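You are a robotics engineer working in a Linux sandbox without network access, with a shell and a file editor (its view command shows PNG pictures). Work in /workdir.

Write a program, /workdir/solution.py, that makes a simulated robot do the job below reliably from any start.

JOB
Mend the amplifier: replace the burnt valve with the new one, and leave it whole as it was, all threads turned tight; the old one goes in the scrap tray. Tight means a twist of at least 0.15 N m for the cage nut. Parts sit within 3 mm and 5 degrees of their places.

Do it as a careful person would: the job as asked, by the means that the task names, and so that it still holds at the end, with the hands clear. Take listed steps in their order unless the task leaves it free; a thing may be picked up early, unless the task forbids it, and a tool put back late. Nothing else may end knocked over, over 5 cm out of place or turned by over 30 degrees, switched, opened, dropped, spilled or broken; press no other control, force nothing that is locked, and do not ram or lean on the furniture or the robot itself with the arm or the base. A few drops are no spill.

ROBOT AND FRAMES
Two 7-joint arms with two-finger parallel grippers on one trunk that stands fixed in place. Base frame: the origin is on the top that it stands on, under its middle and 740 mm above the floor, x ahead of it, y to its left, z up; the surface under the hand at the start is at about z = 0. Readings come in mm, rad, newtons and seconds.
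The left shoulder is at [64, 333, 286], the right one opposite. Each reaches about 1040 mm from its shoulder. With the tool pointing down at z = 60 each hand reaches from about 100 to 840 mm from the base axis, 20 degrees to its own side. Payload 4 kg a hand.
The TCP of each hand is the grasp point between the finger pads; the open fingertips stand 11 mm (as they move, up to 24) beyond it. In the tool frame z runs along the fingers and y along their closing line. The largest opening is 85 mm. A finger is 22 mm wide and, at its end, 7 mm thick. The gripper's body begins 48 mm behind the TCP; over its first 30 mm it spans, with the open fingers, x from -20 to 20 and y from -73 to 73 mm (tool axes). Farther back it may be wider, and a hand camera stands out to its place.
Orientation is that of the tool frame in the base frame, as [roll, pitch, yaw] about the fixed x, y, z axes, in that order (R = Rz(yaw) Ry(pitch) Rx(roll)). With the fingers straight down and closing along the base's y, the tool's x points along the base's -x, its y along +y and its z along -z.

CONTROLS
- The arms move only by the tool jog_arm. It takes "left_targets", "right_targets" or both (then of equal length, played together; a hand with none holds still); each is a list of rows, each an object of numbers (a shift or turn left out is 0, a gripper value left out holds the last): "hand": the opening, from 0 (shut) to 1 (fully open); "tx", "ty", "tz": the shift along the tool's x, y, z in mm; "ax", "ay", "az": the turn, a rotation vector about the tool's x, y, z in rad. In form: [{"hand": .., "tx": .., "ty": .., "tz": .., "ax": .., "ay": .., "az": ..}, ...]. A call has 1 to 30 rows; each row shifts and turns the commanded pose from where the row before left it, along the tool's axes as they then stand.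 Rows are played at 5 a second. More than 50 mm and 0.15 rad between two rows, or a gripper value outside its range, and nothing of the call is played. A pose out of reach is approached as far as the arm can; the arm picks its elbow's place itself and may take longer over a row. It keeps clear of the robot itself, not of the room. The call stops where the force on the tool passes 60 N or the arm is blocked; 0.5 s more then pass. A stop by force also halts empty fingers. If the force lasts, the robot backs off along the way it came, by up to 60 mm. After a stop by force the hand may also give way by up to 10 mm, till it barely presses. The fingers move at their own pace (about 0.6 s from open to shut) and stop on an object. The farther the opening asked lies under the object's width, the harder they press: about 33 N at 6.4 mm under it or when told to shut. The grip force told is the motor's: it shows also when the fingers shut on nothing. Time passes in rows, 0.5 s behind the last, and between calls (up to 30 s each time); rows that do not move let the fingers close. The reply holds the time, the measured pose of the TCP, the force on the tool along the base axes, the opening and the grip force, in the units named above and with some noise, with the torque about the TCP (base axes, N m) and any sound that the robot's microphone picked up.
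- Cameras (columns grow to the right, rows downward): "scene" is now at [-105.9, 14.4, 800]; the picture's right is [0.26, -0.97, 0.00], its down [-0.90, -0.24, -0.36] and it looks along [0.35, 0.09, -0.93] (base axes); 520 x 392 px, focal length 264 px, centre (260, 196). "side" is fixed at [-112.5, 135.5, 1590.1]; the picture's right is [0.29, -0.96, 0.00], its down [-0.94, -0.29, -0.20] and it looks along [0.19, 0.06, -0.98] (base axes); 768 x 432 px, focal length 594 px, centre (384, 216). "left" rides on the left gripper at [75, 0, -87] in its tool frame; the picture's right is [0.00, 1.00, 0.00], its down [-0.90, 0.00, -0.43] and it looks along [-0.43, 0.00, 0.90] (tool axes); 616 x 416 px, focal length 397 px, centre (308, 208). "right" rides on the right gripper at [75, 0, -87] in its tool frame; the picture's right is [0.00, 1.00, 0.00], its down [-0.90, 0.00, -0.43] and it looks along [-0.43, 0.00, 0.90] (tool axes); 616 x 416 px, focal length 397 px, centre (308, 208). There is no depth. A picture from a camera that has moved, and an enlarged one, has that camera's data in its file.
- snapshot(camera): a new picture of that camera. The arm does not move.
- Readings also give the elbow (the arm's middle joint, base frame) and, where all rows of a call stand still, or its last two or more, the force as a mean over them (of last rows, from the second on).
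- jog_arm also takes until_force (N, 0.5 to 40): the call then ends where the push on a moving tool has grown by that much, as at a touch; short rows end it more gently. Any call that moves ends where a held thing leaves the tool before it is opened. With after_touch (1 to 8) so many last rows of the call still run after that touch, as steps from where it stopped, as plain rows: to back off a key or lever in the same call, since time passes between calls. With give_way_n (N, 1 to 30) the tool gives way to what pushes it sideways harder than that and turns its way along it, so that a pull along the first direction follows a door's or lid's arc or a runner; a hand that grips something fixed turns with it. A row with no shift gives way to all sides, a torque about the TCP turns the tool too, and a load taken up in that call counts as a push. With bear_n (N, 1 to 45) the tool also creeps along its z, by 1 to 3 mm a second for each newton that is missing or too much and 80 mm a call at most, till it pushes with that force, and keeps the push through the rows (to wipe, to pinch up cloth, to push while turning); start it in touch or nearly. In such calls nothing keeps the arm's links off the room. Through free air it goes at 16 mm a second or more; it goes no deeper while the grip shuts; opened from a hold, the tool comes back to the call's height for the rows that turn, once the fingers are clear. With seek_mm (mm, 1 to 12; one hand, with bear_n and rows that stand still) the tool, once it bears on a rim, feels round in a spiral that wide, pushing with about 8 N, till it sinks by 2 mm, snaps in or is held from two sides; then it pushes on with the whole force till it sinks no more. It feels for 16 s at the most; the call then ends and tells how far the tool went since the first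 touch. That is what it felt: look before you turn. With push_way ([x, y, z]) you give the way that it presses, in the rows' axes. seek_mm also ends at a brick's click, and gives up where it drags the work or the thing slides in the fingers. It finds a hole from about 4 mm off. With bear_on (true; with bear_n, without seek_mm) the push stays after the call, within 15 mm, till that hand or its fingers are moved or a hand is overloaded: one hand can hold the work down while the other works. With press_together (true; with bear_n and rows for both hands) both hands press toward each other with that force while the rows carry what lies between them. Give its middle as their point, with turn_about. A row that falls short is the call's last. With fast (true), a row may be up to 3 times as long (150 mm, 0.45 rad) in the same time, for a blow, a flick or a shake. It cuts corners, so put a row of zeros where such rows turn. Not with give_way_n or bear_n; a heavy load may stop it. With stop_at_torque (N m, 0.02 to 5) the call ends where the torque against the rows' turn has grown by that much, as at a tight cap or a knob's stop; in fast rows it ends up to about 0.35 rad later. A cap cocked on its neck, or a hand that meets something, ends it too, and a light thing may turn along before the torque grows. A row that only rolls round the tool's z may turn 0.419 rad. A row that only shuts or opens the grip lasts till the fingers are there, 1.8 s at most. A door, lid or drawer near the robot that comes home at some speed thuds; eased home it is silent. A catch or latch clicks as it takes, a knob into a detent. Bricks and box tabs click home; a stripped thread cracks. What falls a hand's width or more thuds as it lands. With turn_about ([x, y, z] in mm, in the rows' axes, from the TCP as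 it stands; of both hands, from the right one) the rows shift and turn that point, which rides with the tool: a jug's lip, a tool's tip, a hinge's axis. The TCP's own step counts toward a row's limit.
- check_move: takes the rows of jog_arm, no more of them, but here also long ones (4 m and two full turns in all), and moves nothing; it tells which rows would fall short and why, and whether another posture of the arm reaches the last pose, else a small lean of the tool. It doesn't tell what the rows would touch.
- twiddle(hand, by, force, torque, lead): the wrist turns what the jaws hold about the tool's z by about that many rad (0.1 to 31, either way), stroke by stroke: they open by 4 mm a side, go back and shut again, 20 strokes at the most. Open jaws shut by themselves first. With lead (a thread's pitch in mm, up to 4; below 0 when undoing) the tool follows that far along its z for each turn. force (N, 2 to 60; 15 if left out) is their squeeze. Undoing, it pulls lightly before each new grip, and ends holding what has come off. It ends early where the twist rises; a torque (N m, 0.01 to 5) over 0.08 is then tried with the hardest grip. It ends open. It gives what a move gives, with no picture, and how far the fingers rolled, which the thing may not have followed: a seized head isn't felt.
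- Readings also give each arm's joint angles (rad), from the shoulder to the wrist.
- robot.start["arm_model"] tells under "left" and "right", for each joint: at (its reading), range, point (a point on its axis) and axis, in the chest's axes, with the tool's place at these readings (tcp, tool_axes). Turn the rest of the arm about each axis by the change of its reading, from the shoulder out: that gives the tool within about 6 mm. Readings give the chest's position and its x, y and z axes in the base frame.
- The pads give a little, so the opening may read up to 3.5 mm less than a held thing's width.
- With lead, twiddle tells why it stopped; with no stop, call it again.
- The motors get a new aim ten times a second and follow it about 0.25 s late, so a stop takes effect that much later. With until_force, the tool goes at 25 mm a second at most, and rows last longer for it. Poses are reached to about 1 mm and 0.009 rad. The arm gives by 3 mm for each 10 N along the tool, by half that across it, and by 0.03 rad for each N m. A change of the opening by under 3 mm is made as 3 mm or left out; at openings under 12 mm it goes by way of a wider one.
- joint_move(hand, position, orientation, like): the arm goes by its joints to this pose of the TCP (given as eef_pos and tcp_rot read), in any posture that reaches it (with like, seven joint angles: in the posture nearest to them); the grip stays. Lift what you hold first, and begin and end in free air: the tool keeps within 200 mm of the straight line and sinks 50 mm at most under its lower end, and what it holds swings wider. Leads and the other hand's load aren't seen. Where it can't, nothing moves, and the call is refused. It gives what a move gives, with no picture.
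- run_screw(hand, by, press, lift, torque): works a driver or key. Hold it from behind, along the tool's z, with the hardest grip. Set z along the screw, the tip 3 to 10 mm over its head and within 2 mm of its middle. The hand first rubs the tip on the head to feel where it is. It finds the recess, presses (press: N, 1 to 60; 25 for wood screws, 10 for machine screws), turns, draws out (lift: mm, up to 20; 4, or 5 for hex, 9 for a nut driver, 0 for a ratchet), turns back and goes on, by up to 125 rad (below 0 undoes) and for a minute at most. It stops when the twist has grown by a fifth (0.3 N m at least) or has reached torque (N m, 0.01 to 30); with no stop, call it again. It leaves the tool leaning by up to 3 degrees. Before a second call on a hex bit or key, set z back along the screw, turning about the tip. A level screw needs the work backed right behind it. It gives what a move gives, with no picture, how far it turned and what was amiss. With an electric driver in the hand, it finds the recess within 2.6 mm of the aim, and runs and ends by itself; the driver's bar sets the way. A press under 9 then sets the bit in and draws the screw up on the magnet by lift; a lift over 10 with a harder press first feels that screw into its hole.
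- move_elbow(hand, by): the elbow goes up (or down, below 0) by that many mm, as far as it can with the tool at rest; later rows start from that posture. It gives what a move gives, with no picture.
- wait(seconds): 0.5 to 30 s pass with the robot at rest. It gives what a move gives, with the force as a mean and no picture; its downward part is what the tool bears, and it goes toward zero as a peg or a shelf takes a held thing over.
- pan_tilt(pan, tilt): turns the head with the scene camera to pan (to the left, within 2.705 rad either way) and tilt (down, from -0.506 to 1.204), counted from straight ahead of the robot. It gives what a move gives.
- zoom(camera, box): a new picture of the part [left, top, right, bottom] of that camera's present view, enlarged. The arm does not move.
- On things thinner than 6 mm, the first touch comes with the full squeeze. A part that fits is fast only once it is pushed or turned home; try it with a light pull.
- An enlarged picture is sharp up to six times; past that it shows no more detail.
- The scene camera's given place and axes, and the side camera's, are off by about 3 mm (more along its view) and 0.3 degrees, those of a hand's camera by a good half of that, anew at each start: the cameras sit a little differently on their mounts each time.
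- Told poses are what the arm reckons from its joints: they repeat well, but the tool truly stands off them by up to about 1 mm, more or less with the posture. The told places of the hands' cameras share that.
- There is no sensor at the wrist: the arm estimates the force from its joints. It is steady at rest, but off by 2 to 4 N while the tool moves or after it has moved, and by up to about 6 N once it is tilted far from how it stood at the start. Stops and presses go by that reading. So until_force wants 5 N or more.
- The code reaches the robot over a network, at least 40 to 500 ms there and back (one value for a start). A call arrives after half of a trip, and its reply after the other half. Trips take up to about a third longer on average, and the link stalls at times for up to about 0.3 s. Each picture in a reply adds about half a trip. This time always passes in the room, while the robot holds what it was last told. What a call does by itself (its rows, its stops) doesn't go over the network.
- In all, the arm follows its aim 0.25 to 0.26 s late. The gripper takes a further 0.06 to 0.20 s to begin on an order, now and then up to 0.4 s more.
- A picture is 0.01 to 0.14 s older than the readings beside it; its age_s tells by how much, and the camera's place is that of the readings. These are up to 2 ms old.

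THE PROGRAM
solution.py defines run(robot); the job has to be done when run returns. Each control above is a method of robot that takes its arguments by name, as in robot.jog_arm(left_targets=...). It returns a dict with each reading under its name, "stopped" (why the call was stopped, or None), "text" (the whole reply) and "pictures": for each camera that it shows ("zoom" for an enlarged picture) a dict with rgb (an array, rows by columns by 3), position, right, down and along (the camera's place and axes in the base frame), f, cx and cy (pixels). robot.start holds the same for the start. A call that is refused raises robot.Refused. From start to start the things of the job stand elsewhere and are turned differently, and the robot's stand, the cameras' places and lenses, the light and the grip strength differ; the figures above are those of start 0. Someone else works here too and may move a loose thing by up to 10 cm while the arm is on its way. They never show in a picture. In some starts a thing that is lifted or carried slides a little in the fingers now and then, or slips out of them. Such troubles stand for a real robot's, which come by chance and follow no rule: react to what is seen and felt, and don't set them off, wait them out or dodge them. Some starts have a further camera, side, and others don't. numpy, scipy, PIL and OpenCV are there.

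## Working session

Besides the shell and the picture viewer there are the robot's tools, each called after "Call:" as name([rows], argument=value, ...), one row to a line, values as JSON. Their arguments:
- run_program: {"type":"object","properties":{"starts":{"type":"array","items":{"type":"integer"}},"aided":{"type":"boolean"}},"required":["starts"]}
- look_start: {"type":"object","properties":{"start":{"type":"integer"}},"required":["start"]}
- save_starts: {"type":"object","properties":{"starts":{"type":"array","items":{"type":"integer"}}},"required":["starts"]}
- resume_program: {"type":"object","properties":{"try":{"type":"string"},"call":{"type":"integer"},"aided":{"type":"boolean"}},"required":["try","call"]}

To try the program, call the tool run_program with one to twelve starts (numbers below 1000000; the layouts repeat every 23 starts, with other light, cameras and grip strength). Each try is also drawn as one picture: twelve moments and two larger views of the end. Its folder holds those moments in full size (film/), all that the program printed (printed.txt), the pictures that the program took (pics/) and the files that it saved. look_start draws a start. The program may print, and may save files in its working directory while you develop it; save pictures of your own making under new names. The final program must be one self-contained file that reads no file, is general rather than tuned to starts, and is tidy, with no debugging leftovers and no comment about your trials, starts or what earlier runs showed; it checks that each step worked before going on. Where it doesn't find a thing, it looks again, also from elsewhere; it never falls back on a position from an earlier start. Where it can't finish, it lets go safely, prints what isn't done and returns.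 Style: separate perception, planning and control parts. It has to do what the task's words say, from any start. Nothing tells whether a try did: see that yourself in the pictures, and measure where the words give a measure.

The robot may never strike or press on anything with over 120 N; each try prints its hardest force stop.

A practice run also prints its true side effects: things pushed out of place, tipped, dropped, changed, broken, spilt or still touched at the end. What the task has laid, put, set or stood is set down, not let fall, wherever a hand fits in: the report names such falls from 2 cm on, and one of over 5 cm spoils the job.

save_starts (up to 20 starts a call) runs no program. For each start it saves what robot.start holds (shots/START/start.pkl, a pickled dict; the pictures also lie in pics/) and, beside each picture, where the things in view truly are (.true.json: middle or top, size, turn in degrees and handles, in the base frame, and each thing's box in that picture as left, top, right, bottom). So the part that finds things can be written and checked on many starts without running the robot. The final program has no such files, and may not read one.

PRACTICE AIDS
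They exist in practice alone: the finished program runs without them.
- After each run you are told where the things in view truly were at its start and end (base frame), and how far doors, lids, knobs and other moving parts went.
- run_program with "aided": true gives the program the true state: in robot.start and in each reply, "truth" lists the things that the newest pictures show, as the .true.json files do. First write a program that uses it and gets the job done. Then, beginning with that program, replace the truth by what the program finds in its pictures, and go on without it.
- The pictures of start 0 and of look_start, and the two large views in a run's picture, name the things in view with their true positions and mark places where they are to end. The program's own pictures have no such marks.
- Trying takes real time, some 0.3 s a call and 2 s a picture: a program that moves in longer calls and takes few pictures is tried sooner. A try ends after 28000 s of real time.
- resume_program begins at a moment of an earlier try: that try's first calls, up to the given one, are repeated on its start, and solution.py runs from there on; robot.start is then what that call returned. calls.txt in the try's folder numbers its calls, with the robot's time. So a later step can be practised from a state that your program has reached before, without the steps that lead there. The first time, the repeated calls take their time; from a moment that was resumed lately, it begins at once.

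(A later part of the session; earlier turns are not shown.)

```bash
cd /workdir/dev; cat src/c_planning*
```

```text
# ======================================================================================================
# Planning
# ======================================================================================================

RIGHT_SHOULDER = np.array([64.0, -333.0, 286.0])
LEFT_SHOULDER = np.array([64.0, 333.0, 286.0])
WRIST = 310.0               # from the TCP back to the wrist joint
CAMERA = np.array([75.0, 0.0, -87.0])   # in the tool's frame
FULL_OPENING = 85.0
FINGERTIP = 24.0            # how far the nearly shut fingers reach beyond the TCP
CRUISE = 250.0              # at this height the fingertips pass over everything
SHELF_X, SHELF_Z = 340.0, 315.0     # farther out than this, the TCP stays that low: a shelf hangs there
FARTHEST = 525.0            # farther out than this, the open hand nears the wall
STROKE = 3.2                # rad that the hand turns a nut with one grip
LEAST_TILT, GREATEST_TILT = -45, 65     # beyond these, the hand would touch the table
ROOMY = 12.0                # with less clearance than this, the hand feels its way
ASKEW_WIDTH = 21.0          # about how wide a nut or cap is that is held at any odd angle

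Box = namedtuple("Box", "pose size")

# A way to pick a thing up. Set down with the hand at `tilt_after`, the thing has the lean `lean_after`.
Grasp = namedtuple("Grasp", "yaw tilt width opening gap tilt_after lean_after merit")


def attitude(yaw, tilt=0.0, roll=0.0):
    """Tool axes: fingers down, the camera toward `yaw`, the fingers then tipped that way by `tilt`."""
    cos, sin = heading(tilt)
    return about_z(yaw) @ [[cos, 0, sin], [0, -1, 0], [sin, 0, -cos]] @ about_z(roll)


def within_reach(tcp, angles):
    wrist = tcp - WRIST * attitude(*angles)[:, 2]
    return 249 < np.linalg.norm(wrist - RIGHT_SHOULDER) < 700


def greatest_yaw(place):
    """How far the camera may swing round a place before it nears the left shoulder."""
    return bearing(LEFT_SHOULDER[:2] - place[:2]) - 42 if apart(LEFT_SHOULDER, place) < 210 else 175.0


def stroke_range(place):
    return greatest_yaw(place) - np.degrees(STROKE), greatest_yaw(place)


def home_pose(amplifier, kind, offset):
    return shifted(amplifier, offset, z=kind.home)


def working_yaw(kind, home, tilt=0.0):
    """The hand's yaw at a part's place in the amplifier. A tilted hand turns its camera off the studs."""
    if tilt:
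        return home[3] - 35
    return min(home[3], greatest_yaw(home)) if kind in (NUT, CAP) else home[3]


def surroundings(free):
    """The trunk, the right arm's foot, and the wall behind the far edge of the table."""
    wall = MAP_POINTS[free.sum(1) > 30, 0, 0].max() + 5
    return [Box(np.zeros(4), (110, 110, 800)), Box(np.array([*RIGHT_SHOULDER[:2], 0, 0]), (85, 85, 340)),
            Box(np.array([wall + 100, 0, 0, 0]), (200, 2000, 800))]


def amplifier_boxes(amplifier, closed):
    """The deck, the transformers, the studs, and the cage or what stands under it."""
    inside = [(226, 68, 176), (69, 9, 200)] if closed else [(152, 34, 165)]
    return ([Box(shifted(amplifier, y=-43), (260, 184, 55)), Box(shifted(amplifier, y=-97), (228, 66, 122))]
            + [Box(shifted(amplifier, offset), (6, 6, 191)) for offset in (-STUD, STUD)]
            + [Box(amplifier, size) for size in inside])


def boxes_of(thing):
    length, width, height = thing.kind.size
    if thing.kind is TRAY:
        return ([Box(shifted(thing.pose, x=side * (length / 2 - 2)), (4, width, height)) for side in (-1, 1)]
                + [Box(shifted(thing.pose, y=side * (width / 2 - 2)), (length, 4, height)) for side in (-1, 1)])
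    return [Box(thing.pose, thing.kind.size)]


def top_of(box):
    return box.pose[2] + box.size[2]


def distance_to(box, points):
    """From points to a box that stands on the table."""
    local = (points - [*box.pose[:2], 0]) @ about_z(box.pose[3])
    limits = [box.size[0] / 2, box.size[1] / 2, top_of(box)]
    return np.linalg.norm(np.maximum(np.abs(local) - limits, 0), axis=-1)


def level_gap(box, places, kind):
    """The level gap between a box and a part at these places, its length lying along y."""
    length, width, _ = kind.size
    spine = [np.insert(places + [0, y], 2, 0, axis=-1) for y in np.linspace(-0.5, 0.5, 7) * (length - width)]
    return distance_to(box, np.array(spine)).min(0) - width / 2


def resting_places(view, pixel, boxes):
    """Where a small thing seen at a pixel may lie: on the table, or on top of a broad box."""
    places = []
    for z in {0} | {top_of(box) for box in boxes if min(box.size[:2]) > 40 and top_of(box) < view.eye[2] - 80}:
        place = view.meets(pixel, z + 10) * [1, 1, 0]
        below = max([0] + [top_of(box) for box in boxes if distance_to(box, place) == 0])
        if below == z:
            places.append(np.array([*place[:2], z, 0]))
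    return places


def clearance(tcp, angles, opening, boxes):
    """The least gap between the hand, taken as a set of balls, and the boxes."""
    half = opening / 2
    finger = [(x, half + y, z, radius) for x in (-6, 6) for y, z, radius in ((3, 19, 5), (6, 7, 7), (6, -10, 8))]
    linkage = [(0, half + 12, -30, 14), (0, half / 2 + 36, -50, 14), (0, 59, -72, 14), (0, 20, -60, 20),
               (0, 22, -88, 21), (18, 18, -116, 14), (-18, 18, -116, 14), (62, 34, -156, 19)]
    body = [(-42, 0, -97, 17), (-42, 0, -112, 17), (81, 0, -100, 21), (58, 0, -115, 12), (62, 0, -156, 19)]
    wrist = [(0, 0, -z, 38 if z < 250 else 50) for z in np.arange(135, WRIST + 1, 25)]
    balls = np.vstack([np.multiply(finger + linkage, [1, side, 1, 1]) for side in (-1, 1)] + [body, wrist])
    centres = tcp + balls[:, :3] @ attitude(*angles).T
    return min((distance_to(box, centres) - balls[:, 3]).min() for box in boxes)


def by_ends(thing, yaw):
    """Whether the hand at this yaw would pinch a long part's handle by its ends."""
    return not thing.kind.round and abs(heading(yaw - thing.pose[3])[0]) < 0.5


def grasp_point(thing, yaw, tilt):
    """The TCP's place. On a low thing, the fingertips' lower corner stays just off the ground."""
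    kind, along = thing.kind, attitude(yaw, tilt)[:, 2]
    if not kind.round:
        deeper = 6 if kind is CAGE and by_ends(thing, yaw) else 0
        return thing.pose[:3] + thing.middle - (kind.grip - kind.middle - deeper) * along
    if not thing.lean and (not tilt or kind is VALVE):
        return thing.pose[:3] + [0, 0, kind.grip]
    sine = heading(tilt)[1]
    return thing.pose[:3] + [*6 * sine * heading(yaw), 1.5 + 11 * abs(sine)] - FINGERTIP * along


def grasp_opening(thing, tcp, angles, width, boxes):
    """The usual opening if there is room for it, else a narrow one; and the hand's clearance with it."""
    narrow = width + 10 + width // 35 * 2.5
    for opening in (narrow if thing.lean and thing.kind.round else max(thing.kind.opening, narrow), narrow):
        gap = clearance(tcp, angles, opening, boxes)
        if gap > ROOMY:
            break
    return opening, gap


def in_sight(thing, tcp, angles, boxes):
    target = thing.pose[:3] + (thing.middle if thing.tumbled else [0, 0, 20])
    sight = np.linspace(target, tcp + attitude(*angles) @ CAMERA, 16)
    return all(distance_to(box, sight).min() > 0 for box in boxes)


def grasp_choices(thing):
    """Yaws and tilts of the hand, each with the thing's lean away from that yaw (None if held askew)."""
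    kind, yaw = thing.kind, thing.pose[3]
    tilts = (0, 12, 30, 45, 60, -12, -30, LEAST_TILT)
    if thing.toppled:       # pinched lightly by the handle's ends, it swings upright as it is lifted
        return [(yaw + turn, tilt, tilt) for turn in (-90, 90) for tilt in (0, -12, 12)]
    if not kind.round:
        pitch, roll = thing.lean or (0, 0)
        across = [(yaw, -pitch, -pitch), (yaw + 180, pitch, pitch)]
        ends = [(yaw + 90, roll, roll), (yaw - 90, -roll, -roll)]
        return across * (abs(roll) <= max(abs(pitch), 10)) + ends * (abs(pitch) <= max(abs(roll), 10))
    if kind is VALVE and thing.lean:
        return [(yaw, 0, -90), (yaw + 180, 0, 90), (yaw + 180, GREATEST_TILT, 90)]
    if kind is VALVE:
        return [(yaw, tilt, 0) for yaw in range(0, 166, 15) for tilt in (0, -6, -12, -18, -24)]
    if thing.lean == 90:
        return [(yaw + turn, tilt, {0: -90, 180: 90}.get(turn)) for turn in range(0, 360, 30) for tilt in tilts]
    return [(yaw, tilt, thing.lean * (1 if tilt > 0 else -1)) for yaw in range(0, 360, 15) for tilt in tilts]


def turning(kind, tilt, lean):
    """The hand's tilt at which a thing gripped in this way is most nearly upright, and its lean then."""
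    greatest = 0 if kind is VALVE else GREATEST_TILT
    options = [(0, 90)] if lean is None else [(tilt - lean + after, abs(after)) for after in (0, 90, -90, 180, -180)]
    return next(option for option in options if LEAST_TILT <= option[0] <= greatest)


def grasps(thing, boxes, failed=()):
    """The ways to pick a loose thing up, the best first: clear of its neighbours, and setting it upright."""
    kind, found = thing.kind, []
    middle_yaw = bearing(thing.pose[:2] - RIGHT_SHOULDER[:2]) + 90
    for yaw, tilt, lean in grasp_choices(thing):
        yaw = nearest_angle(yaw, middle_yaw, 360)
        width = ASKEW_WIDTH if lean is None else kind.handle if by_ends(thing, yaw) else kind.width
        tcp = grasp_point(thing, yaw, tilt)
        opening, gap = grasp_opening(thing, tcp, (yaw, tilt), width, boxes)
        if gap < -3 or abs(yaw - middle_yaw) > 165 or not within_reach(tcp, (yaw, tilt)):
            continue
        tilt_after, lean_after = turning(kind, tilt, lean)
        merit = (min(gap, ROOMY) + 5 * min(gap - 4, 0) - 0.03 * abs(yaw - 90) - 0.1 * abs(tilt_after)
                 - 5 * (abs(tilt) > 5) - 6 * by_ends(thing, yaw) - lean_after / 5
                 - 3 * (lean is None) * abs(heading(2 * (yaw - thing.pose[3]))[1])
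                 - 15 * sum(abs(yaw - other.yaw) < 25 and abs(tilt - other.tilt) < 15 for other in failed))
        found.append(Grasp(yaw, tilt, width, opening, gap, tilt_after, lean_after, merit))
    return sorted(found, key=lambda grasp: -grasp.merit)


def placings(thing, grasp, boxes):
    """Yaws at which the hand can set a thing down at its spot for a better grasp, each with the thing then."""
    turn = nearest_angle(thing.pose[3] - grasp.yaw, 0, 360)
    if thing.lean != 90 and thing.kind.round:
        turn = 180 * (grasp.tilt_after < grasp.tilt)
    rated = []
    for yaw in range(0, 181, 15) if thing.kind.round else (0, 180) if by_ends(thing, grasp.yaw) else (90,):
        after = replace(thing, pose=np.array([*thing.spot[:3], yaw + turn]), lean=grasp.lean_after)
        tcp, angles = grasp_point(after, yaw, grasp.tilt_after), (yaw, grasp.tilt_after)
        gap, sequels = clearance(tcp, angles, grasp.width + 12, boxes), grasps(after, boxes)
        if gap > 0 and sequels and within_reach(tcp, angles):
            merit = min(gap, 20) + sequels[0].merit - 0.03 * abs(yaw - 90) - 0.01 * abs(yaw - grasp.yaw)
            rated.append((merit, yaw, after))
    return [entry[1:] for entry in sorted(rated, key=lambda entry: -entry[0])]


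def parking_pose(kind, free, boxes):
    """A place on the bare table, handy for the right arm, with room for the part and for the hand."""
    wish = {CAGE: (485, -30), CLAMP: (400, -330)}.get(kind, (430, -220))
    length, width, height = kind.size
    room = MAP_PITCH * ndimage.distance_transform_edt(np.pad(free, 1))[1:-1, 1:-1]
    room = ndimage.minimum_filter1d(room, 1 + int((length - width) / MAP_PITCH), axis=1) - width / 2
    lack = np.maximum(55 - room, 0)
    for box in boxes:
        gap = level_gap(box, MAP_POINTS, kind)
        lack += np.maximum((90 if max(height, box.size[2]) > 60 else 42) - gap, 0)
        room = np.minimum(room, gap)
    reach = np.linalg.norm(MAP_POINTS - RIGHT_SHOULDER[:2], axis=-1)
    usable = (room > 18) & (reach > 270) & (reach < 600) & (MAP_POINTS[..., 0] <= FARTHEST)
    if not usable.any():
        raise Unfinished(f"there is no room on the table for the {kind.name}")
    cost = np.where(usable, np.linalg.norm(MAP_POINTS - wish, axis=-1) + 8 * lack, np.inf)
    return np.array([*MAP_POINTS[np.unravel_index(cost.argmin(), cost.shape)], 0, 90])


def route(start, goal, height):
    """Positions from start to goal by way of a height, which is given up under the shelf."""
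    def raised(point):
        return [*point[:2], height if point[0] <= SHELF_X else min(height, SHELF_Z)]

    points = [raised(start), raised(goal), list(goal)]
    outer = max(start, goal, key=lambda point: point[0])
    if height > SHELF_Z and outer[0] > SHELF_X:
        points.insert(1, [SHELF_X, outer[1], height])
    return points


def low_route(start, goal, kind, hang, boxes):
    """Positions from start to goal on which a part, its foot `hang` under the TCP, just clears the boxes."""
    places = np.linspace(start[:2], goal[:2], 2 + int(apart(start, goal) / 30))
    foot = np.full(len(places), 40.0)
    for box in (box for box in boxes if top_of(box) < CRUISE):
        under_part = level_gap(box, places, kind) < (30 if kind.round else 45)
        under_hand = distance_to(box, np.insert(places, 2, 0, axis=1)) < 130
        foot = np.max([foot, under_part * (top_of(box) + 14), under_hand * (top_of(box) - hang - 25)], axis=0)
    spacings = np.linalg.norm(places[:, None] - places, axis=-1)
    heights = hang + (foot - 1.5 * np.maximum(spacings - 31, 0)).max(1)
    return np.column_stack([places, np.where(places[:, 0] > SHELF_X, np.minimum(heights, SHELF_Z), heights)])


def viewpoints(thing, boxes):
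    """Poses close over a thing in which the open hand is clear and its camera sees the thing, the best first.

    A lying part is looked at along its axis, which shows its ends.
    """
    along = nearest_angle(thing.pose[3], 90)
    yaws = [along, along + 180] * (thing.lean == 90) + [90, 20, 160, 250] if thing.kind.round else [along]
    rated = []
    for rank, yaw in enumerate(yaws + [along - 90, along + 90] * (not thing.kind.round)):
        highest = SHELF_Z - thing.pose[2] - thing.kind.grip
        for rise in np.arange(min(170, highest - 1) if thing.tumbled else 90, highest, 40):
            tcp = np.minimum(thing.pose[:3] + [0, 0, thing.kind.grip + rise], [FARTHEST, np.inf, np.inf])
            if (within_reach(tcp, [yaw]) and clearance(tcp, [yaw], FULL_OPENING, boxes) > ROOMY
                    and in_sight(thing, tcp, [yaw], boxes)):
                rated.append((rise + 25 * rank, np.append(tcp, yaw)))
                break
    return [pose for _, pose in sorted(rated, key=lambda entry: entry[0])]


def search_stations(place):
    """Poses of the hand from which to look for a thing, the nearest to its last known place first."""
    x, y = np.clip(place[:2], [150, -400], [500, 230])
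    x = max(x, 280) if y < -200 else x
    stations = [(280, -380), (470, -330), (190, -150), (470, -110), (190, 50), (450, 110), (200, 250)]
    return ([[x, y + 25, 290, 90], [min(x + 25, 480), y, 290, 20]]
            + [[*station, 300, 90] for station in sorted(stations, key=lambda station: apart(station, place))]
            + [[x, y, 290, min(170, greatest_yaw(np.array([x, y])))]])


def tray_path(spot, yaw):
    """Waypoints that bring a held valve over a spot in the tray, and nearly lay it down there."""
    stages = ((70, 240, 25, 0), (45, 200, 55, 15), (18, 95, 55, 15), (18, 42, 55, 15))
    return np.array([[*(spot - back * heading(yaw)), z, yaw, tilt, roll] for back, z, tilt, roll in stages])


def tray_paths(tray, boxes):
    """The ways in which the hand can lay the valve in the tray, the best first."""
    rated = []
    for yaw in range(100, 226, 5):
        for along in (0, -12, 12, -24, 24):
            path = tray_path(shifted(tray, along)[:2], yaw)
            tcp, angles = path[-1, :3] + [0, 0, 8], path[-1, 3:]
            gap = clearance(tcp, angles, VALVE.opening, boxes)
            if within_reach(tcp, angles) and gap > -5 and abs(along) + 45 * abs(heading(yaw - tray[3])[0]) < 56:
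                rated.append((min(gap, 25) - 0.1 * abs(yaw - 160) - 0.15 * abs(along), path))
    return [path for _, path in sorted(rated, key=lambda entry: -entry[0])]


def probing_offsets(pitch):
    """Where to try for a hole: twice at its reckoned place, then on two rings round that."""
    rings = [pitch * heading(np.arange(0, 360, 60)), 2 * pitch * heading(np.arange(0, 360, 30))]
    return np.vstack([np.zeros((2, 2))] + rings)
```

```bash
cd /workdir/dev; cat src/d_arm*
```

```text
# ======================================================================================================
# Control: the arm
# ======================================================================================================

GIVE = 0.3      # mm per N along the tool
RESTS = {"left": ([220, 560, 430], 220, [0.7, -0.43, 1.06, 1.56, 0.38, 1.79, 2.84]),    # place, yaw and posture
         "right": ([300, -150, 330], 90, [0.66, 0.0, 0.0, 1.8, 0.0, 1.4, 0.9])}


class Arm:
    """One arm. A waypoint is (x, y, z), then optionally yaw, tilt and roll as in `attitude`.

    The robot's rows are steps from the commanded pose, so that pose is tracked here as the aim.
    """

    def __init__(self, robot, side):
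        self.robot, self.side, self.reply = robot, side, robot.start
        self.sounds = []
        self.held_width = None
        self.angles = np.array([50.0, 0.0, 0.0])
        self.reset_aim()

    def reading(self, name):
        return np.array(self.reply[f"{self.side}_{name}"], float)

    @property
    def position(self):
        return self.reading("eef_pos")

    @property
    def axes(self):
        return Rotation.from_euler("xyz", self.reading("tcp_rot")).as_matrix()

    @property
    def yaw(self):
        return nearest_angle(bearing(self.axes[:, 0]), self.angles[0], 360)

    @property
    def push(self):
        """The upward force on the tool."""
        return self.reading("ft_force")[2]

    @property
    def width(self):
        return float(self.reading("gripper_width"))

    def reset_aim(self):
        self.aim, self.aim_axes = self.position, self.axes
        if not self.angles[2]:
            self.angles[0] = self.yaw

    def call(self, control, **arguments):
        self.reply = getattr(self.robot, control)(**arguments)
        self.sounds += [line for line in self.reply["text"].splitlines() if line.startswith("heard")]
        return self.reply["stopped"]

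    def heard(self, sound):
        return any(sound in line for line in self.sounds)

    def jog(self, rows, **options):
        """Play rows. Returns whether the touch or twist asked for in the options ended them."""
        stopped = self.call("jog_arm", **{f"{self.side}_targets": rows}, **options)
        fell_short = "out of reach" in self.reply["text"]
        as_asked = bool(stopped) and "asked" in stopped
        if as_asked and "until_force" in options:
            self.aim[2] = self.position[2]
        elif stopped or fell_short:
            self.reset_aim()
        if stopped and not as_asked:
            self.call("wait", seconds=0.6)
        if self.held_width and self.width < self.held_width / 2:
            self.held_width = None
            raise Dropped
        if fell_short or (stopped and not as_asked):
            raise Unfinished(f"the {self.side} arm did not get through: {stopped or 'out of reach'}")
        return as_asked

    def rows(self, waypoints, step, turn_step=8):
        """The rows along straight lines through the waypoints, and the aim and angles where they end."""
        rows, aim, aim_axes, angles = [], self.aim, self.aim_axes, self.angles
        for waypoint in waypoints:
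            start, run = aim, waypoint[:3] - aim
            swing = np.append(waypoint[3:], angles[len(waypoint) - 3:]) - angles
            leftover = Rotation.from_matrix(attitude(*angles).T @ aim_axes).as_rotvec()
            turning = np.abs(swing).sum() + np.degrees(np.linalg.norm(leftover))
            count = int(max(1, np.ceil(np.linalg.norm(run) / step), np.ceil(turning / turn_step)))
            for share in np.arange(1, count + 1) / count:
                axes = attitude(*(angles + share * swing)) @ Rotation.from_rotvec((1 - share) * leftover).as_matrix()
                shift = np.round(aim_axes.T @ (start + share * run - aim), 1)
                turn = np.round(Rotation.from_matrix(aim_axes.T @ axes).as_rotvec(), 3)
                rows.append(dict(zip(("tx", "ty", "tz", "ax", "ay", "az"), [*shift.tolist(), *turn.tolist()])))
                aim, aim_axes = aim + aim_axes @ shift, aim_axes @ Rotation.from_rotvec(turn).as_matrix()
            angles = angles + swing
        return rows, (aim, aim_axes, angles)

    def can_follow(self, waypoints):
        rows, _ = self.rows(waypoints, 150, 25)
        reply = self.robot.check_move(**{f"{self.side}_targets": rows[:30]})
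        return not reply.get(f"{self.side} hand would fall short")

    def move(self, *waypoints, step=45.0, opening=None):
        """Go through the waypoints and come to rest."""
        rows, end = self.rows(waypoints, step)
        if opening is not None:
            rows[0]["hand"] = opening / FULL_OPENING
        rows += [{"tz": 0.0}] * 2
        self.aim, self.aim_axes, self.angles = end
        for first in range(0, len(rows), 30):
            self.jog(rows[first:first + 30])

    def rise(self, by, step=45.0):
        self.move(self.aim + [0, 0, by], step=step)

    def feel(self, z, force=6.0, step=3.0):
        """Go up or down until the TCP is at height z or meets something. Returns whether it met something."""
        rows, end = self.rows([self.aim + [0, 0, z - self.position[2]]], step)
        self.aim, self.aim_axes, self.angles = end
        return any(self.jog(rows[first:first + 30], until_force=force) for first in range(0, len(rows), 30))

    def way_to(self, goal, angles, height=CRUISE):
        """Waypoints from free air to a goal, by way of a height at which nothing is in the way."""
        self.aim = self.position
        if apart(self.aim, goal) < 15 and abs(angles[0] - self.angles[0]) < 20:
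            height = max(self.aim[2], goal[2])
        up, *across = route(self.aim, goal, max(height, goal[2]))
        angles = np.append(angles, np.zeros(3 - len(angles)))
        return [up] + [[*point, *angles] for point in across]

    def travel(self, goal, angles, height=CRUISE, opening=None):
        self.move(*self.way_to(goal, angles, height), opening=opening)

    def settle(self, goal, yaw=None):
        """Go to a place close by, correcting by the readings."""
        for _ in range(3):
            miss, turn = goal - self.position, 0.0 if yaw is None else yaw - self.yaw
            if np.hypot(*miss[:2]) < 0.55 and abs(miss[2]) < 1 and abs(turn) < 0.2:
                return
            miss *= 1 if np.linalg.norm(miss) > 2 else 0.7
            self.move([*(self.aim + miss), self.angles[0] + turn], step=20)

    def grip(self, opening):
        if opening:
            self.held_width = None
        self.jog([{"hand": opening / FULL_OPENING}])

    def loosen(self):
        """Hold on with the least squeeze."""
        self.jog([{"hand": (self.width - 2.5) / FULL_OPENING}])

    def stroke(self, way, opening, sink=0.0, **options):
        """Roll the hand by one stroke, clockwise from above if `way` is 1, with the fingers at an opening."""
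        sinks = np.diff(np.round(np.linspace(0, sink, 9), 1))
        rows = [{"az": way * STROKE / 8, "tz": float(part)} for part in sinks]
        self.aim = self.aim + sink * self.aim_axes[:, 2]
        self.aim_axes = self.aim_axes @ about_z(np.degrees(way * STROKE))
        self.angles[0] -= np.degrees(way * STROKE) / 2
        twisted = self.jog([{"hand": opening / FULL_OPENING}] + rows, **options)
        self.angles[0] -= 0 if twisted else np.degrees(way * STROKE) / 2
        return twisted

    def tighten(self, torque):
        """Turn what is between the fingers a little further. Returns whether the torque was reached."""
        stopped = self.call("twiddle", hand=self.side, by=16, lead=1, torque=torque)
        self.reset_aim()
        return bool(stopped) and "torque asked" in stopped

    def unload(self):
        for _ in range(4):
            if self.push > 4:
                self.rise(0.9 * GIVE * self.push, step=2)

    def swing_to_rest(self):
        place, yaw, posture = RESTS[self.side]
        self.call("joint_move", hand=self.side, position=place, like=posture,
                  orientation=Rotation.from_matrix(attitude(yaw)).as_euler("xyz").tolist())
        self.reset_aim()

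    def unwind(self):
        """If the upper arm has rolled far over, go to the rest and take up the plain posture there."""
        if abs(self.reading("joint angles")[2]) > 0.9:
            place, yaw, _ = RESTS[self.side]
            self.travel(place, [yaw], height=290)
            self.call("move_elbow", hand=self.side, by=300)
            self.swing_to_rest()
```

```bash
cd /workdir/dev; sed -n 1,345p src/e_job.py
```

```text
# ======================================================================================================
# Control: the job
# ======================================================================================================

LOOKOUTS = (([300, -60, 430], -0.1), ([270, -300, 400], 0.15), ([290, 30, 430], -0.35))   # hand and head
NUT_TORQUE = 0.25
PRESS_LIMIT = 48.0


class Job:
    def __init__(self, robot):
        self.robot = robot
        self.arm = Arm(robot, "right")
        self.mount = np.zeros(6)
        self.amplifier = self.free = None
        self.cage, self.clamp = Thing(CAGE, offset=0), Thing(CLAMP, offset=0)
        self.parts = [Thing(NUT, offset=-STUD), Thing(NUT, offset=STUD), self.cage,
                      Thing(CAP, offset=-PIN), Thing(CAP, offset=PIN), self.clamp]
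        self.tray, self.burnt_valve, self.new_valve = Thing(TRAY), Thing(VALVE), Thing(VALVE)
        self.loose = []         # things that are neither in the amplifier nor in the hand
        self.held = None
        self.lever = None       # from the TCP to the held thing's middle, in the tool's frame
        self.twist = 0.0        # the held thing's yaw less the hand's
        self.slant = 0.0        # the hand's tilt at which the held thing is level

    def steps(self):
        return ([("find the amplifier, the new valve and the tray", self.prepare)]
                + [(f"take off a {part.kind.name}", self.take_off, part) for part in self.parts]
                + [("put the burnt valve in the scrap tray", self.scrap_burnt_valve),
                   ("plug in the new valve", self.put_in, self.new_valve)]
                + [(f"put back a {part.kind.name}", self.put_in, part) for part in self.parts[::-1]])

    def home(self, thing):
        return home_pose(self.amplifier, thing.kind, thing.offset)

    def boxes(self, but=None):
        closed = self.cage not in self.loose and self.cage is not self.held
        things = [box for thing in self.loose if thing is not but for box in boxes_of(thing)]
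        return surroundings(self.free) + amplifier_boxes(self.amplifier, closed) + things

    def choose_spot(self, thing):
        """Choose a place on the table for a thing, other than those chosen so far."""
        taken = [Box(part.spot, part.kind.size) for part in {thing, *self.parts} if part.spot is not None]
        thing.spot = parking_pose(thing.kind, self.free, self.boxes(but=thing) + taken)

    # ---- Looking ----

    def look(self):
        return View(self.robot.snapshot(camera="right")["pictures"]["right"], self.mount)

    def zoom(self, view, place):
        pixel, half = view.project(place[:3]), 80 / view.mm_per_pixel(place)
        corner = np.clip(pixel - half, 0, np.maximum(view.size - 2 * half, 0))
        box = np.minimum([corner, corner + 2 * half], view.size).astype(int).ravel().tolist()
        return View(self.robot.zoom(camera="right", box=box)["pictures"]["zoom"], self.mount)

    def look_from_head(self, lookout):
        place, pan = lookout
        self.arm.travel(place, [120], height=place[2])
        self.robot.pan_tilt(pan=pan, tilt=1.2)
        return View(self.robot.snapshot(camera="scene")["pictures"]["scene"])

    def look_over_amplifier(self):
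        self.arm.travel(shifted(self.amplifier, 35, z=290)[:3], self.amplifier[3:], opening=FULL_OPENING)
        return self.look()

    def prepare(self):
        left = Arm(self.robot, "left")
        for arm in (left, self.arm):
            arm.move([min(arm.aim[0], 300), *arm.aim[1:]])
        left.swing_to_rest()
        if not any(self.survey(self.look_from_head(lookout)) and self.measure_amplifier() for lookout in LOOKOUTS):
            raise Unfinished("the amplifier, the valve stand or the tray was not found")
        self.find(self.new_valve, radius=45)
        for part in sorted(self.parts, key=lambda part: -part.kind.size[0]):
            part.pose = self.home(part)
            self.choose_spot(part)

    def survey(self, view):
        amplifier = find_by_colour(view, AMPLIFIER, is_dark, 130, 180)
        tray = find_by_colour(view, TRAY, is_orange, 20, 90)
        stand = find_by_colour(view, STAND, is_wood, 22, 90)
        if amplifier is None or tray is None or stand is None:
            return False
        self.amplifier, self.free = amplifier, free_table(view)
        self.tray.pose, self.new_valve.pose = tray, stand + [0, 0, IN_STAND, 0]
        self.loose = [self.tray, Thing(STAND, stand), self.new_valve]
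        return True

    def measure_amplifier(self):
        """Look at both nuts from several sides. That fixes the amplifier's pose and the camera's mount."""
        fit = locate(self.look_over_amplifier(), closed_cage_shape, self.amplifier, 25, 5)
        if fit.support < 0.3:
            return False
        sightings, places = [], [home_pose(fit.pose, NUT, offset) for offset in (STUD, -STUD)]
        for index, place in enumerate(places):
            low, high = stroke_range(place)
            for z, yaw in ((265, working_yaw(NUT, place)), (245, high), (218, low)):
                self.arm.travel([*place[:2], z], [yaw], opening=FULL_OPENING if z > 230 else 55)
                view = self.look()
                nut = locate(view, nut_shape, place, 8)
                if nut.support < 0.45:
                    return False
                bore = refine(view, bore_shape, nut.pose, [3, 3, 0, 0]).pose
                sightings.append((view.picture, index, view.project(bore[:3] + [0, 0, 15])))
        self.mount, (first, second) = calibrate(sightings, [place[:2] for place in places])
        self.amplifier = np.array([*(first + second) / 2, 0, bearing(first - second)])
        return abs(apart(first, second) - 2 * STUD) < 1.5

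    def amplifier_moved(self, view):
        """Check the amplifier's pose in a picture, and correct it if it is clearly another."""
        fit = locate(view, chassis_shape, self.amplifier, 8, 2)
        if fit.support < 0.38:
            fit = locate(view, chassis_shape, self.amplifier, 120, 25)
        moved = fit.support > 0.5 and (apart(fit.pose, self.amplifier) > 2.5
                                       or abs(fit.pose[3] - self.amplifier[3]) > 1.2)
        if moved:
            self.amplifier = fit.pose
        return moved

    def hover(self, thing, foot):
        """Go over a part's home, as high as when its foot is held at `foot`. Returns the picture from there."""
        kind = thing.kind
        for _ in range(4):
            home = self.home(thing)
            if self.held:
                self.carry([*home[:2], foot], working_yaw(kind, home, self.slant))
            else:
                self.arm.travel([*home[:2], foot + kind.grip], [working_yaw(kind, home)], opening=kind.opening)
            view = self.look()
            if not self.amplifier_moved(view):
                return view
        raise Unfinished("the amplifier does not stay in place")

    def height_in_place(self, thing, view):
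        """How far above its home a part is seen to be; None if it is not seen there."""
        kind = thing.kind
        fit = locate_height(view, kind.shape, self.home(thing), 3, kind.rim - kind.home + 1)
        return fit.pose[2] - kind.home if fit.support >= 0.7 * kind.support else None

    def seen_in_place(self, thing, radius):
        """Correct a thing's pose by a new picture. Returns whether it is seen within a radius of it."""
        swing = 15 if thing.lean == 90 else 0 if thing.kind.round else 2 + radius / 3
        fit = locate(self.look(), thing.shape, thing.pose, radius, swing)
        seen = fit.support >= 0.85 * thing.kind.support
        if seen:
            thing.pose = fit.pose
        return seen

    def go_to_look(self, poses):
        """Take the open hand to each of the poses that it can reach, in turn."""
        for *place, yaw in poses:
            if self.arm.can_follow(self.arm.way_to(place, [yaw])):
                self.arm.travel(place, [yaw], opening=FULL_OPENING)
                yield True

    def is_credible(self, thing, fit):
        """Whether a fit is a good one, and not that of another part."""
        others = [Box(part.pose if part in self.loose else self.home(part), (20, 20, 0)) for part in self.parts
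                  if part is not thing and part.kind.round]
        if thing.kind is VALVE:
            others = [Box(self.amplifier, (2 * SOCKET + 30, 30, 0)), Box(self.tray.pose, TRAY.size)
                      if thing is self.new_valve else Box(self.new_valve.pose, (30, 30, 0))]
        place = fit.pose[:3] * [1, 1, 0]
        return fit.support >= thing.kind.support and all(distance_to(other, place) > 0 for other in others)

    def identify(self, thing):
        """Look at a thing from close by, from several sides if need be, and take its pose and lean."""
        boxes = self.boxes(but=thing)
        for _ in self.go_to_look(viewpoints(thing, boxes)[:3]):
            view, guesses = self.look(), []
            if thing.kind in (NUT, CAP):
                guesses = resting_places(view, view.project(thing.pose[:3] + [0, 0, 10]), boxes)
            fit, lean = max((recognise(view, thing.kind, guess, 20) for guess in guesses or [thing.pose]),
                            key=lambda option: option[0].merit)
            if self.is_credible(thing, fit):
                thing.pose, thing.lean = fit.pose, lean
                return True
        return False

    def sightings(self, thing):
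        """The fits and leans with which a new picture seems to show a thing, the surest first."""
        kind, view, boxes = thing.kind, self.look(), self.boxes(but=thing)
        if kind.round:
            radius = kind.size[2] / 2 + 4
            places = [place for pixel in small_things(view, kind.size[0])
                      for place in resting_places(view, pixel, boxes) if self.is_credible(thing, Fit(place, 1, 0))]
            options = [recognise(self.zoom(view, place), kind, place, radius)
                       for place in likeliest(view, kind, places, radius)]
        else:
            options = [recognise(view, kind, np.append(view.meets(view.centre, 0), 90), 150)]
        return sorted((option for option in options if self.is_credible(thing, option[0])),
                      key=lambda option: -option[0].support)[:2]

    def find(self, thing, radius=12):
        """Look for a loose thing where it was last, and then all over the table."""
        if thing.lean == 0 and any(self.go_to_look(viewpoints(thing, self.boxes(but=thing)))):
            if self.seen_in_place(thing, radius):
                return
        elif thing.kind.round and self.identify(thing) and (thing.lean != 90 or self.identify(thing)):
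            return
        for _ in self.go_to_look(search_stations(thing.pose)):
            for fit, thing.lean in self.sightings(thing):
                thing.pose = fit.pose
                if self.identify(thing):
                    return
            self.arm.unwind()
        raise Unfinished(f"the {thing.kind.name} was not found")

    # ---- Holding ----

    def held_pose(self):
        foot = self.arm.position + self.arm.axes @ self.lever - self.held.middle
        return np.append(foot, self.arm.yaw + self.twist)

    def note_hold(self, pose):
        self.lever = self.arm.axes.T @ (pose[:3] + self.held.middle - self.arm.position)
        self.twist = nearest_angle(pose[3] - self.arm.yaw, 0, 360 if self.held.lean else 180)

    def watch_hold(self, view):
        """See how far the held part has slid down in the fingers."""
        fit = locate_height(view, self.held.shape, self.held_pose(), 40 if self.held.kind is VALVE else 12, 4)
        if fit.support >= 0.8 * self.held.kind.support:
            self.note_hold(fit.pose)

    def check_hold(self, valve):
        """A valve that has slid far down in the fingers as it was lifted is put back, to be taken anew."""
        foot = self.held_pose()[2]
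        self.watch_hold(self.look())
        if self.held_pose()[2] < foot - 10 or self.arm.width < self.arm.held_width - 1:
            self.arm.feel(self.tcp_height(valve.pose[2] - 5))
            self.arm.grip(VALVE.opening)
            self.arm.rise(40, step=15)
            raise Dropped

    def tcp_height(self, foot):
        """The TCP's height at which the held part's foot is at this one."""
        return foot + self.arm.position[2] - self.held_pose()[2]

    def way_to_carry(self, foot, yaw):
        """Waypoints that bring the held part's foot to a place. It is kept low, so that it can't fall far."""
        arm, kind = self.arm, self.held.kind
        hang = self.held.middle - attitude(yaw, self.slant) @ self.lever
        askew = abs(heading(arm.yaw + self.twist)[0]) > 0.5 or abs(yaw - arm.yaw) > 60
        if self.slant or arm.angles[1] or (askew and not kind.round):
            return arm.way_to(foot[:3] + hang, [yaw, self.slant], max(CRUISE, 212 + hang[2]))
        points = low_route(arm.position, foot[:3] + hang, kind, hang[2], self.boxes())
        return [*np.column_stack([points, np.linspace(arm.angles[0], yaw, len(points))]), foot[:3] + hang]

    def carry(self, foot, yaw):
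        self.arm.move(*self.way_to_carry(foot, yaw), step=40)

    def bring(self, pose):
        """Move the held part to a pose close by."""
        now = self.held_pose()
        turn = None if self.held.kind.round else self.arm.yaw + nearest_angle(pose[3] - now[3], 0)
        self.arm.settle(self.arm.position + pose[:3] - now[:3], turn)

    def take_hold(self, thing, width):
        """Shut the fingers. Returns whether the thing, of this width, is between them."""
        opening = self.arm.width
        self.arm.grip(0)
        if abs(self.arm.width - width) > (10 if width == ASKEW_WIDTH else 5 if thing.tumbled else 2.5):
            self.arm.grip(opening)
            return False
        self.held, self.arm.held_width, self.slant = thing, self.arm.width, self.arm.angles[1]
        self.note_hold(thing.pose)
        return True

    def let_go(self, opening):
        self.arm.unload()
        self.held = None
        self.arm.grip(opening)

    def descend_on(self, thing, yaw=None):
        """Lower the open hand round a thing. Returns whether it got there freely."""
        goal = grasp_point(thing, *self.arm.angles[:2])
        self.arm.settle(goal + [0, 0, 30], yaw)
        if self.arm.feel(goal[2], force=8, step=5) and self.arm.feel(goal[2], force=8):
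            return False
        self.arm.settle(goal, yaw)
        return True

    def reach_for(self, thing, failed):
        """Bring the open hand over a loose thing, for the best grasp that the arm can do. Returns that grasp."""
        for grasp in grasps(thing, self.boxes(but=thing), failed)[:60]:
            tcp = grasp_point(thing, grasp.yaw, grasp.tilt)
            hover = tcp + [0, 0, 35] if grasp.gap > ROOMY else [*tcp[:2], max(tcp[2] + 35, CRUISE)]
            way = self.arm.way_to(hover, [grasp.yaw, grasp.tilt])
            if self.arm.can_follow(way + [tcp]):
                self.arm.move(*way, opening=grasp.opening)
                if grasp.gap <= ROOMY:
                    self.arm.settle(hover)
                    self.arm.feel(tcp[2] + 35, force=10, step=10)
                return grasp
        raise Unreachable(f"the {thing.kind.name} lies where the hand cannot get at it")

    def under_hand(self, thing, radius):
        """Whether a thing is seen in its place, or cannot be made out there from so close."""
        if thing.lean and thing.kind not in (NUT, CAP):
            return True
        hidden = not in_sight(thing, self.arm.position, self.arm.angles, self.boxes(but=thing))
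        return self.seen_in_place(thing, radius) or hidden

    def grasp_loose(self, thing, grasp):
        """Take a thing that lies under the open hand, and lift it. Returns whether that worked."""
        arrived = self.arm.position[2] < grasp_point(thing, grasp.yaw, grasp.tilt)[2] + 45
        if arrived and self.under_hand(thing, 12):
            any_yaw = thing.kind.round and thing.lean != 90 or grasp.width == ASKEW_WIDTH
            yaw = None if any_yaw else nearest_angle(thing.pose[3], grasp.yaw, 90)
            if self.descend_on(thing, yaw) and self.under_hand(thing, 3) and self.take_hold(thing, grasp.width):
                if self.under_hand(thing, 3) or thing.lean or not thing.kind.round:
                    self.note_hold(thing.pose)
                    self.loose.remove(thing)
                    if thing.toppled:
                        self.arm.loosen()
                    self.arm.rise(30 - min(thing.pose[2], 0), step=10)
                    return True
                self.let_go(grasp.opening)
        self.arm.rise(60, step=20)
        return False

    def pick_up(self, thing):
        """Get a loose thing upright into the hand. One that has fallen over is turned, set down and taken anew."""
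        failed = []
        for _ in range(10):
            self.arm.unwind()
            last = thing.pose
            self.find(thing)
            if apart(last, thing.pose) > 10:
                failed.clear()
            grasp = self.reach_for(thing, failed)
            if not self.grasp_loose(thing, grasp):
                failed.append(grasp)
                thing.lean = thing.lean or None
                continue
            found = replace(thing)
            thing.lean, self.slant = grasp.lean_after, grasp.tilt_after
            makeshift = found.tumbled or by_ends(found, grasp.yaw) or (self.slant and thing.kind is not VALVE)
            if not thing.lean and not makeshift:
                return
            self.set_right(thing, found, grasp)
            failed.clear()
        raise Unfinished(f"the {thing.kind.name} could not be picked up")
```

```bash
cd /workdir/dev; sed -n 346,661p src/e_job.py
```

```text
    def set_right(self, thing, found, grasp):
        """Set the held thing down so that the next grasp is a better one."""
        for _ in range(3):
            options = [] if thing.spot is None else placings(replace(found, spot=thing.spot), grasp, self.boxes())
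            for yaw, after in options:
                if self.arm.can_follow(self.way_to_carry(thing.spot, yaw)):
                    self.twist = after.pose[3] - yaw
                    self.set_down(thing, yaw)
                    thing.lean = None if thing.kind.round else 0
                    return
            self.choose_spot(thing)
        raise Unfinished(f"the {thing.kind.name} could not be set upright")

    def set_down(self, thing, yaw=90):
        """Set the held thing on the table, at its spot or at another one if something is there."""
        for _ in range(4):
            self.carry(thing.spot[:3] + [0, 0, 30], yaw)
            self.watch_hold(self.look())
            touched = self.arm.feel(self.tcp_height(-8))
            if touched and self.held_pose()[2] > 4:
                touched = self.arm.feel(self.tcp_height(-8))
                self.watch_hold(self.look())
            if touched and self.held_pose()[2] < 8:
                thing.pose = self.held_pose() * [1, 1, 0, 1]
                self.let_go(max(self.arm.width + 12, 0 if thing.lean else thing.kind.opening))
                self.loose.append(thing)
                self.arm.rise(40, step=15)
                return True
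            self.arm.rise(30, step=10)
            self.choose_spot(thing)
        raise Unfinished(f"the {thing.kind.name} could not be set down")

    def note_drop(self, thing):
        """After a slip, see whether the part has landed on its seat; otherwise it is loose somewhere below."""
        last, self.held = self.held_pose(), None
        thing.pose, thing.lean = last * [1, 1, 0, 1], None
        self.loose += [thing] * (thing not in self.loose)
        if apart(last, self.home(thing)) < 15:
            height = self.height_in_place(thing, self.hover(thing, max(thing.kind.rim + 45, last[2])))
            if height is not None:
                thing.pose, thing.lean = self.home(thing) + [0, 0, height, 0], 0
                self.loose.remove(thing)

    def fetch(self, thing):
        """Get a thing into the hand, from the table or from its place in the amplifier."""
        if thing in self.loose:
            self.pick_up(thing)
        else:
            self.arm.unwind()
            (self.unscrew if thing.kind is NUT else self.pull_out)(thing)
        if thing.kind is VALVE and abs(self.slant - self.arm.angles[1]) < 1:
            self.check_hold(thing)

    def deliver(self, thing, put_down):
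        """Do `put_down` with the thing in the hand, fetching it first, and again if it slips out."""
        for _ in range(5):
            try:
                if not self.held:
                    self.fetch(thing)
                if put_down(thing):
                    return
                if thing.kind is not VALVE:
                    self.set_down(thing)
            except Dropped:
                self.note_drop(thing)
        raise Unfinished(f"the {thing.kind.name} could not be put in its place")

    # ---- Taking apart ----

    def grasp_in_place(self, thing, yaw=None):
        kind, foot = thing.kind, thing.pose[2]
        for _ in range(3):
            self.hover(thing, foot + 40)
            thing.pose = self.home(thing) + [0, 0, foot - kind.home, 0]
            if yaw is not None:
                self.arm.move([*self.arm.aim, yaw])
            if self.descend_on(thing, None if kind.round else thing.pose[3]) and self.take_hold(thing, kind.width):
                return
            self.arm.rise(40, step=15)
        raise Unfinished(f"the {kind.name} could not be gripped")

    def pull_out(self, thing):
        """Draw a part straight up off its seat, slowly while that holds it back."""
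        self.grasp_in_place(thing)
        start = self.arm.position[2]
        while self.arm.position[2] < start + 8 or self.arm.push < -8:
            if self.arm.push < -PRESS_LIMIT or self.arm.aim[2] > start + 40:
                self.arm.rise(GIVE * self.arm.push, step=2)
                self.let_go(thing.kind.opening)
                raise Unfinished(f"the {thing.kind.name} does not come off")
            self.arm.rise(2.5)
        self.arm.rise(25, step=10)

    def unscrew(self, nut):
        """Turn a nut up, half a turn a stroke, until a light pull takes it off."""
        self.grasp_in_place(nut, stroke_range(self.home(nut))[0])
        self.held = self.arm.held_width = None
        for batch, strokes in enumerate((round(13 - 2 * (nut.pose[2] - NUT.home)), 2, 2, 4, 6)):
            for count in range(strokes):
                self.arm.stroke(-1, 21 if count else 15, sink=0 if batch else -0.5)
                if count < strokes - 1:
                    self.arm.stroke(1, 34)
            height = self.arm.position[2]
            nut.pose[2] = height - NUT.grip
            if self.take_hold(nut, NUT.width) and not self.arm.feel(height + 14, force=7, step=2):
                return
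            self.arm.settle([*nut.pose[:2], height])
            self.let_go(34)
            if strokes > 0:
                self.arm.stroke(1, 34)
        raise Unfinished("the cage nut does not come off")

    def take_off(self, part):
        """Take a part off and park it. If it falls into a tight corner, it waits there until more is clear."""
        try:
            self.deliver(part, self.set_down)
        except Unreachable:
            if part.pose[2] > 1:
                raise
            return
        if not self.seen_in_place(part, 6):
            part.lean = None
            self.find(part)

    def scrap_burnt_valve(self):
        valve = self.burnt_valve
        self.arm.unwind()
        valve.offset = find_burnt_side(self.look_over_amplifier(), self.amplifier)
        for offset in (-SOCKET, SOCKET):
            if valve.offset is None:
                valve.offset = find_burnt_side(self.hover(Thing(VALVE, offset=offset), 187), self.amplifier)
        if valve.offset is None:
            raise Unfinished("neither valve looks burnt")
        valve.pose, self.new_valve.offset = self.home(valve), valve.offset
        try:
            self.deliver(valve, self.lay_in_tray)
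        except Unreachable:
            if distance_to(Box(self.tray.pose, TRAY.size), valve.pose[:3]) > 0:
                raise

    def tray_seen(self, radius, swing):
        fit = locate(self.look(), TRAY.shape, self.tray.pose, radius, swing)
        if fit.support >= TRAY.support:
            self.tray.pose = fit.pose
        return fit.support >= TRAY.support

    def go_over_tray(self):
        """Go to where the camera sees the tray, and return a path into it that the arm can follow."""
        for lookout in LOOKOUTS:
            paths = tray_paths(self.tray.pose, self.boxes(but=self.tray)) or [tray_path(self.tray.pose[:2], 160)]
            first = paths[0][0]
            self.arm.travel([*first[:2], 290], [min(first[3], 140)])
            self.arm.move(first)
            if self.tray_seen(20, 8) or self.tray_seen(120, 45):
                for path in tray_paths(self.tray.pose, self.boxes(but=self.tray))[:20]:
                    if self.arm.can_follow(path):
                        return path
                raise Unfinished("the scrap tray is out of reach")
            self.arm.move([*first[:2], 290, 140, 0, 0])
            found = find_by_colour(self.look_from_head(lookout), TRAY, is_orange, 20, 90)
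            self.tray.pose = self.tray.pose if found is None else found
        raise Unfinished("the scrap tray was not found")

    def lay_in_tray(self, _valve):
        for _ in range(4):
            above, tipped, near, down = self.go_over_tray()
            planned, lowest = self.tray.pose, down[2] - 20
            self.arm.move(above, tipped, near)
            landed = self.arm.feel(lowest)
            if landed and self.arm.position[2] > 62:
                landed = self.arm.feel(lowest)
            if landed and self.arm.position[2] < 68 and self.tray_seen(10, 4) and apart(planned, self.tray.pose) < 15:
                self.let_go(VALVE.opening)
                self.arm.move(self.arm.aim - 30 * self.arm.aim_axes[:, 2] + [0, 0, 40], step=20)
            else:
                self.arm.rise(40, step=20)
            self.arm.move(tipped, above)
            inside = not self.held and is_dark(tray_floor(self.look(), self.tray.pose)).mean() > 0.06
            self.arm.move([*above[:2], 290, 140, 0, 0])
            if inside:
                return True
            if not self.held:
                raise Unfinished("the burnt valve is not seen in the scrap tray")
        raise Unfinished("the burnt valve could not be laid in the scrap tray")

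    # ---- Putting together ----

    def enter(self, part):
        """Lower the held part onto its studs, pins or socket, feeling for them. Returns whether it is on."""
        kind = part.kind
        clear = {CAGE: 200, VALVE: 145}.get(kind, kind.rim + 25)
        view = self.hover(part, clear)
        self.watch_hold(view)
        home = self.home(part)
        if kind is VALVE:
            socket = locate(view, socket_shape, home, 3)
            home = socket.pose if socket.support > 0.6 else home
        self.bring(np.array([*home[:2], clear, home[3]]))
        self.arm.feel(self.tcp_height(kind.rim + 8), force=8, step=5)
        self.arm.sounds.clear()
        for shift in probing_offsets(1.3 if kind is VALVE else 1.7):
            self.bring(np.array([*(home[:2] + shift), max(kind.rim, self.held_pose()[2]) + 5, home[3]]))
            touched = self.arm.feel(self.tcp_height(kind.home - 8), force=14 if kind is VALVE else 6, step=2)
            self.watch_hold(self.look())
            if touched and self.held_pose()[2] < kind.entered:
                return True
            self.arm.rise(max(kind.rim - self.held_pose()[2], 0) + 1, step=5)
        self.arm.rise(15, step=5)
        return False

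    def press(self):
        """Push down until something snaps in or the force is as high as it should get."""
        spot = self.arm.position[:2]
        for _ in range(40):
            if self.arm.heard("snap") or self.arm.push > PRESS_LIMIT:
                break
            self.arm.move(self.arm.aim + [*0.6 * (spot - self.arm.position[:2]), -1.5])
        return self.arm.heard("snap")

    def insert(self, part):
        """Put the held part in its place and let go. Returns False, still holding it, if it won't go on."""
        kind = part.kind
        if not self.enter(part):
            return False
        snapped = kind in (VALVE, CAP) and self.press()
        self.let_go(min(kind.opening, 42))
        self.arm.rise(35, step=15)
        if kind in (VALVE, CAP) and not snapped:
            self.push_home(part)
        return True

    def touch_top(self, part):
        """Lay the shut fingertips on a part. Returns how far above its home it is."""
        home = self.home(part)
        seated = home[2] + part.kind.size[2] + FINGERTIP
        self.arm.move([*home[:2], seated + 20, self.arm.angles[0], 0, 0])
        self.arm.grip(0)
        self.arm.settle([*home[:2], seated + 15])
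        self.arm.feel(seated - 5, step=2)
        return self.arm.position[2] - seated

    def push_home(self, part):
        """Press on the top of a part that has not snapped in."""
        done = abs(self.touch_top(part)) < 1.5 or self.press()
        self.arm.rise(35, step=5)
        if not done:
            raise Unfinished(f"the {part.kind.name} does not snap in")

    def check_home(self, part):
        """See that a part sits in its place; where the picture leaves a doubt, feel it."""
        height = self.height_in_place(part, self.look())
        if height is None or abs(height) > 1.5:
            height = self.touch_top(part)
            self.arm.rise(35, step=15)
        if abs(height) > 2.8:
            raise Unfinished(f"the {part.kind.name} does not sit in its place")

    def screw_down(self, nut):
        """Turn a nut that sits on its stud down, until it is both low and tight."""
        tight = False
        for _ in range(8):
            self.arm.unwind()
            height = self.height_in_place(nut, self.hover(nut, NUT.home + 35))
            if height is None:
                raise Unfinished("the cage nut is not seen on its stud")
            if tight and height < 1.2:
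                return
            nut.pose = self.home(nut) + [0, 0, max(height - 0.5, 0), 0]
            low, high = stroke_range(nut.pose)
            self.arm.move([*self.arm.aim, low if tight else high])
            if not self.descend_on(nut):
                continue
            if tight:
                self.arm.stroke(-1, 15)
                self.arm.grip(34)
            for _ in range(int((height - 0.8) / 0.5)):
                if self.arm.stroke(1, 21, 0.5, stop_at_torque=0.45):
                    break
                self.arm.stroke(-1, 34)
            tight = self.arm.tighten(NUT_TORQUE)
            self.arm.grip(NUT.opening)
            self.arm.rise(35, step=15)
        raise Unfinished("the cage nut does not get tight")

    def put_in(self, part):
        self.deliver(part, self.insert)
        if part.kind is NUT:
            self.screw_down(part)
        elif part.kind is not CAP:
            self.check_home(part)

    def withdraw(self):
        """Set down what is still held, and take the hand away."""
        if self.held:
            self.choose_spot(self.held)
            self.set_down(self.held)
        place, yaw, _ = RESTS["right"]
        self.arm.travel(place, [yaw], height=290, opening=FULL_OPENING)


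def run(robot):
    job = Job(robot)
    steps = job.steps()
    try:
        while steps:
            _, action, *arguments = steps[0]
            action(*arguments)
            steps.pop(0)
    except (Unfinished, Dropped, robot.Refused) as reason:
        print(f"Stopped: {reason}. Not done: {'; '.join(step[0] for step in steps)}.")
    try:
        job.withdraw()
    except (Unfinished, Dropped, robot.Refused) as reason:
        print(f"The hand could not be withdrawn: {reason}.")
    if not steps:
        print("The amplifier is mended.")
```

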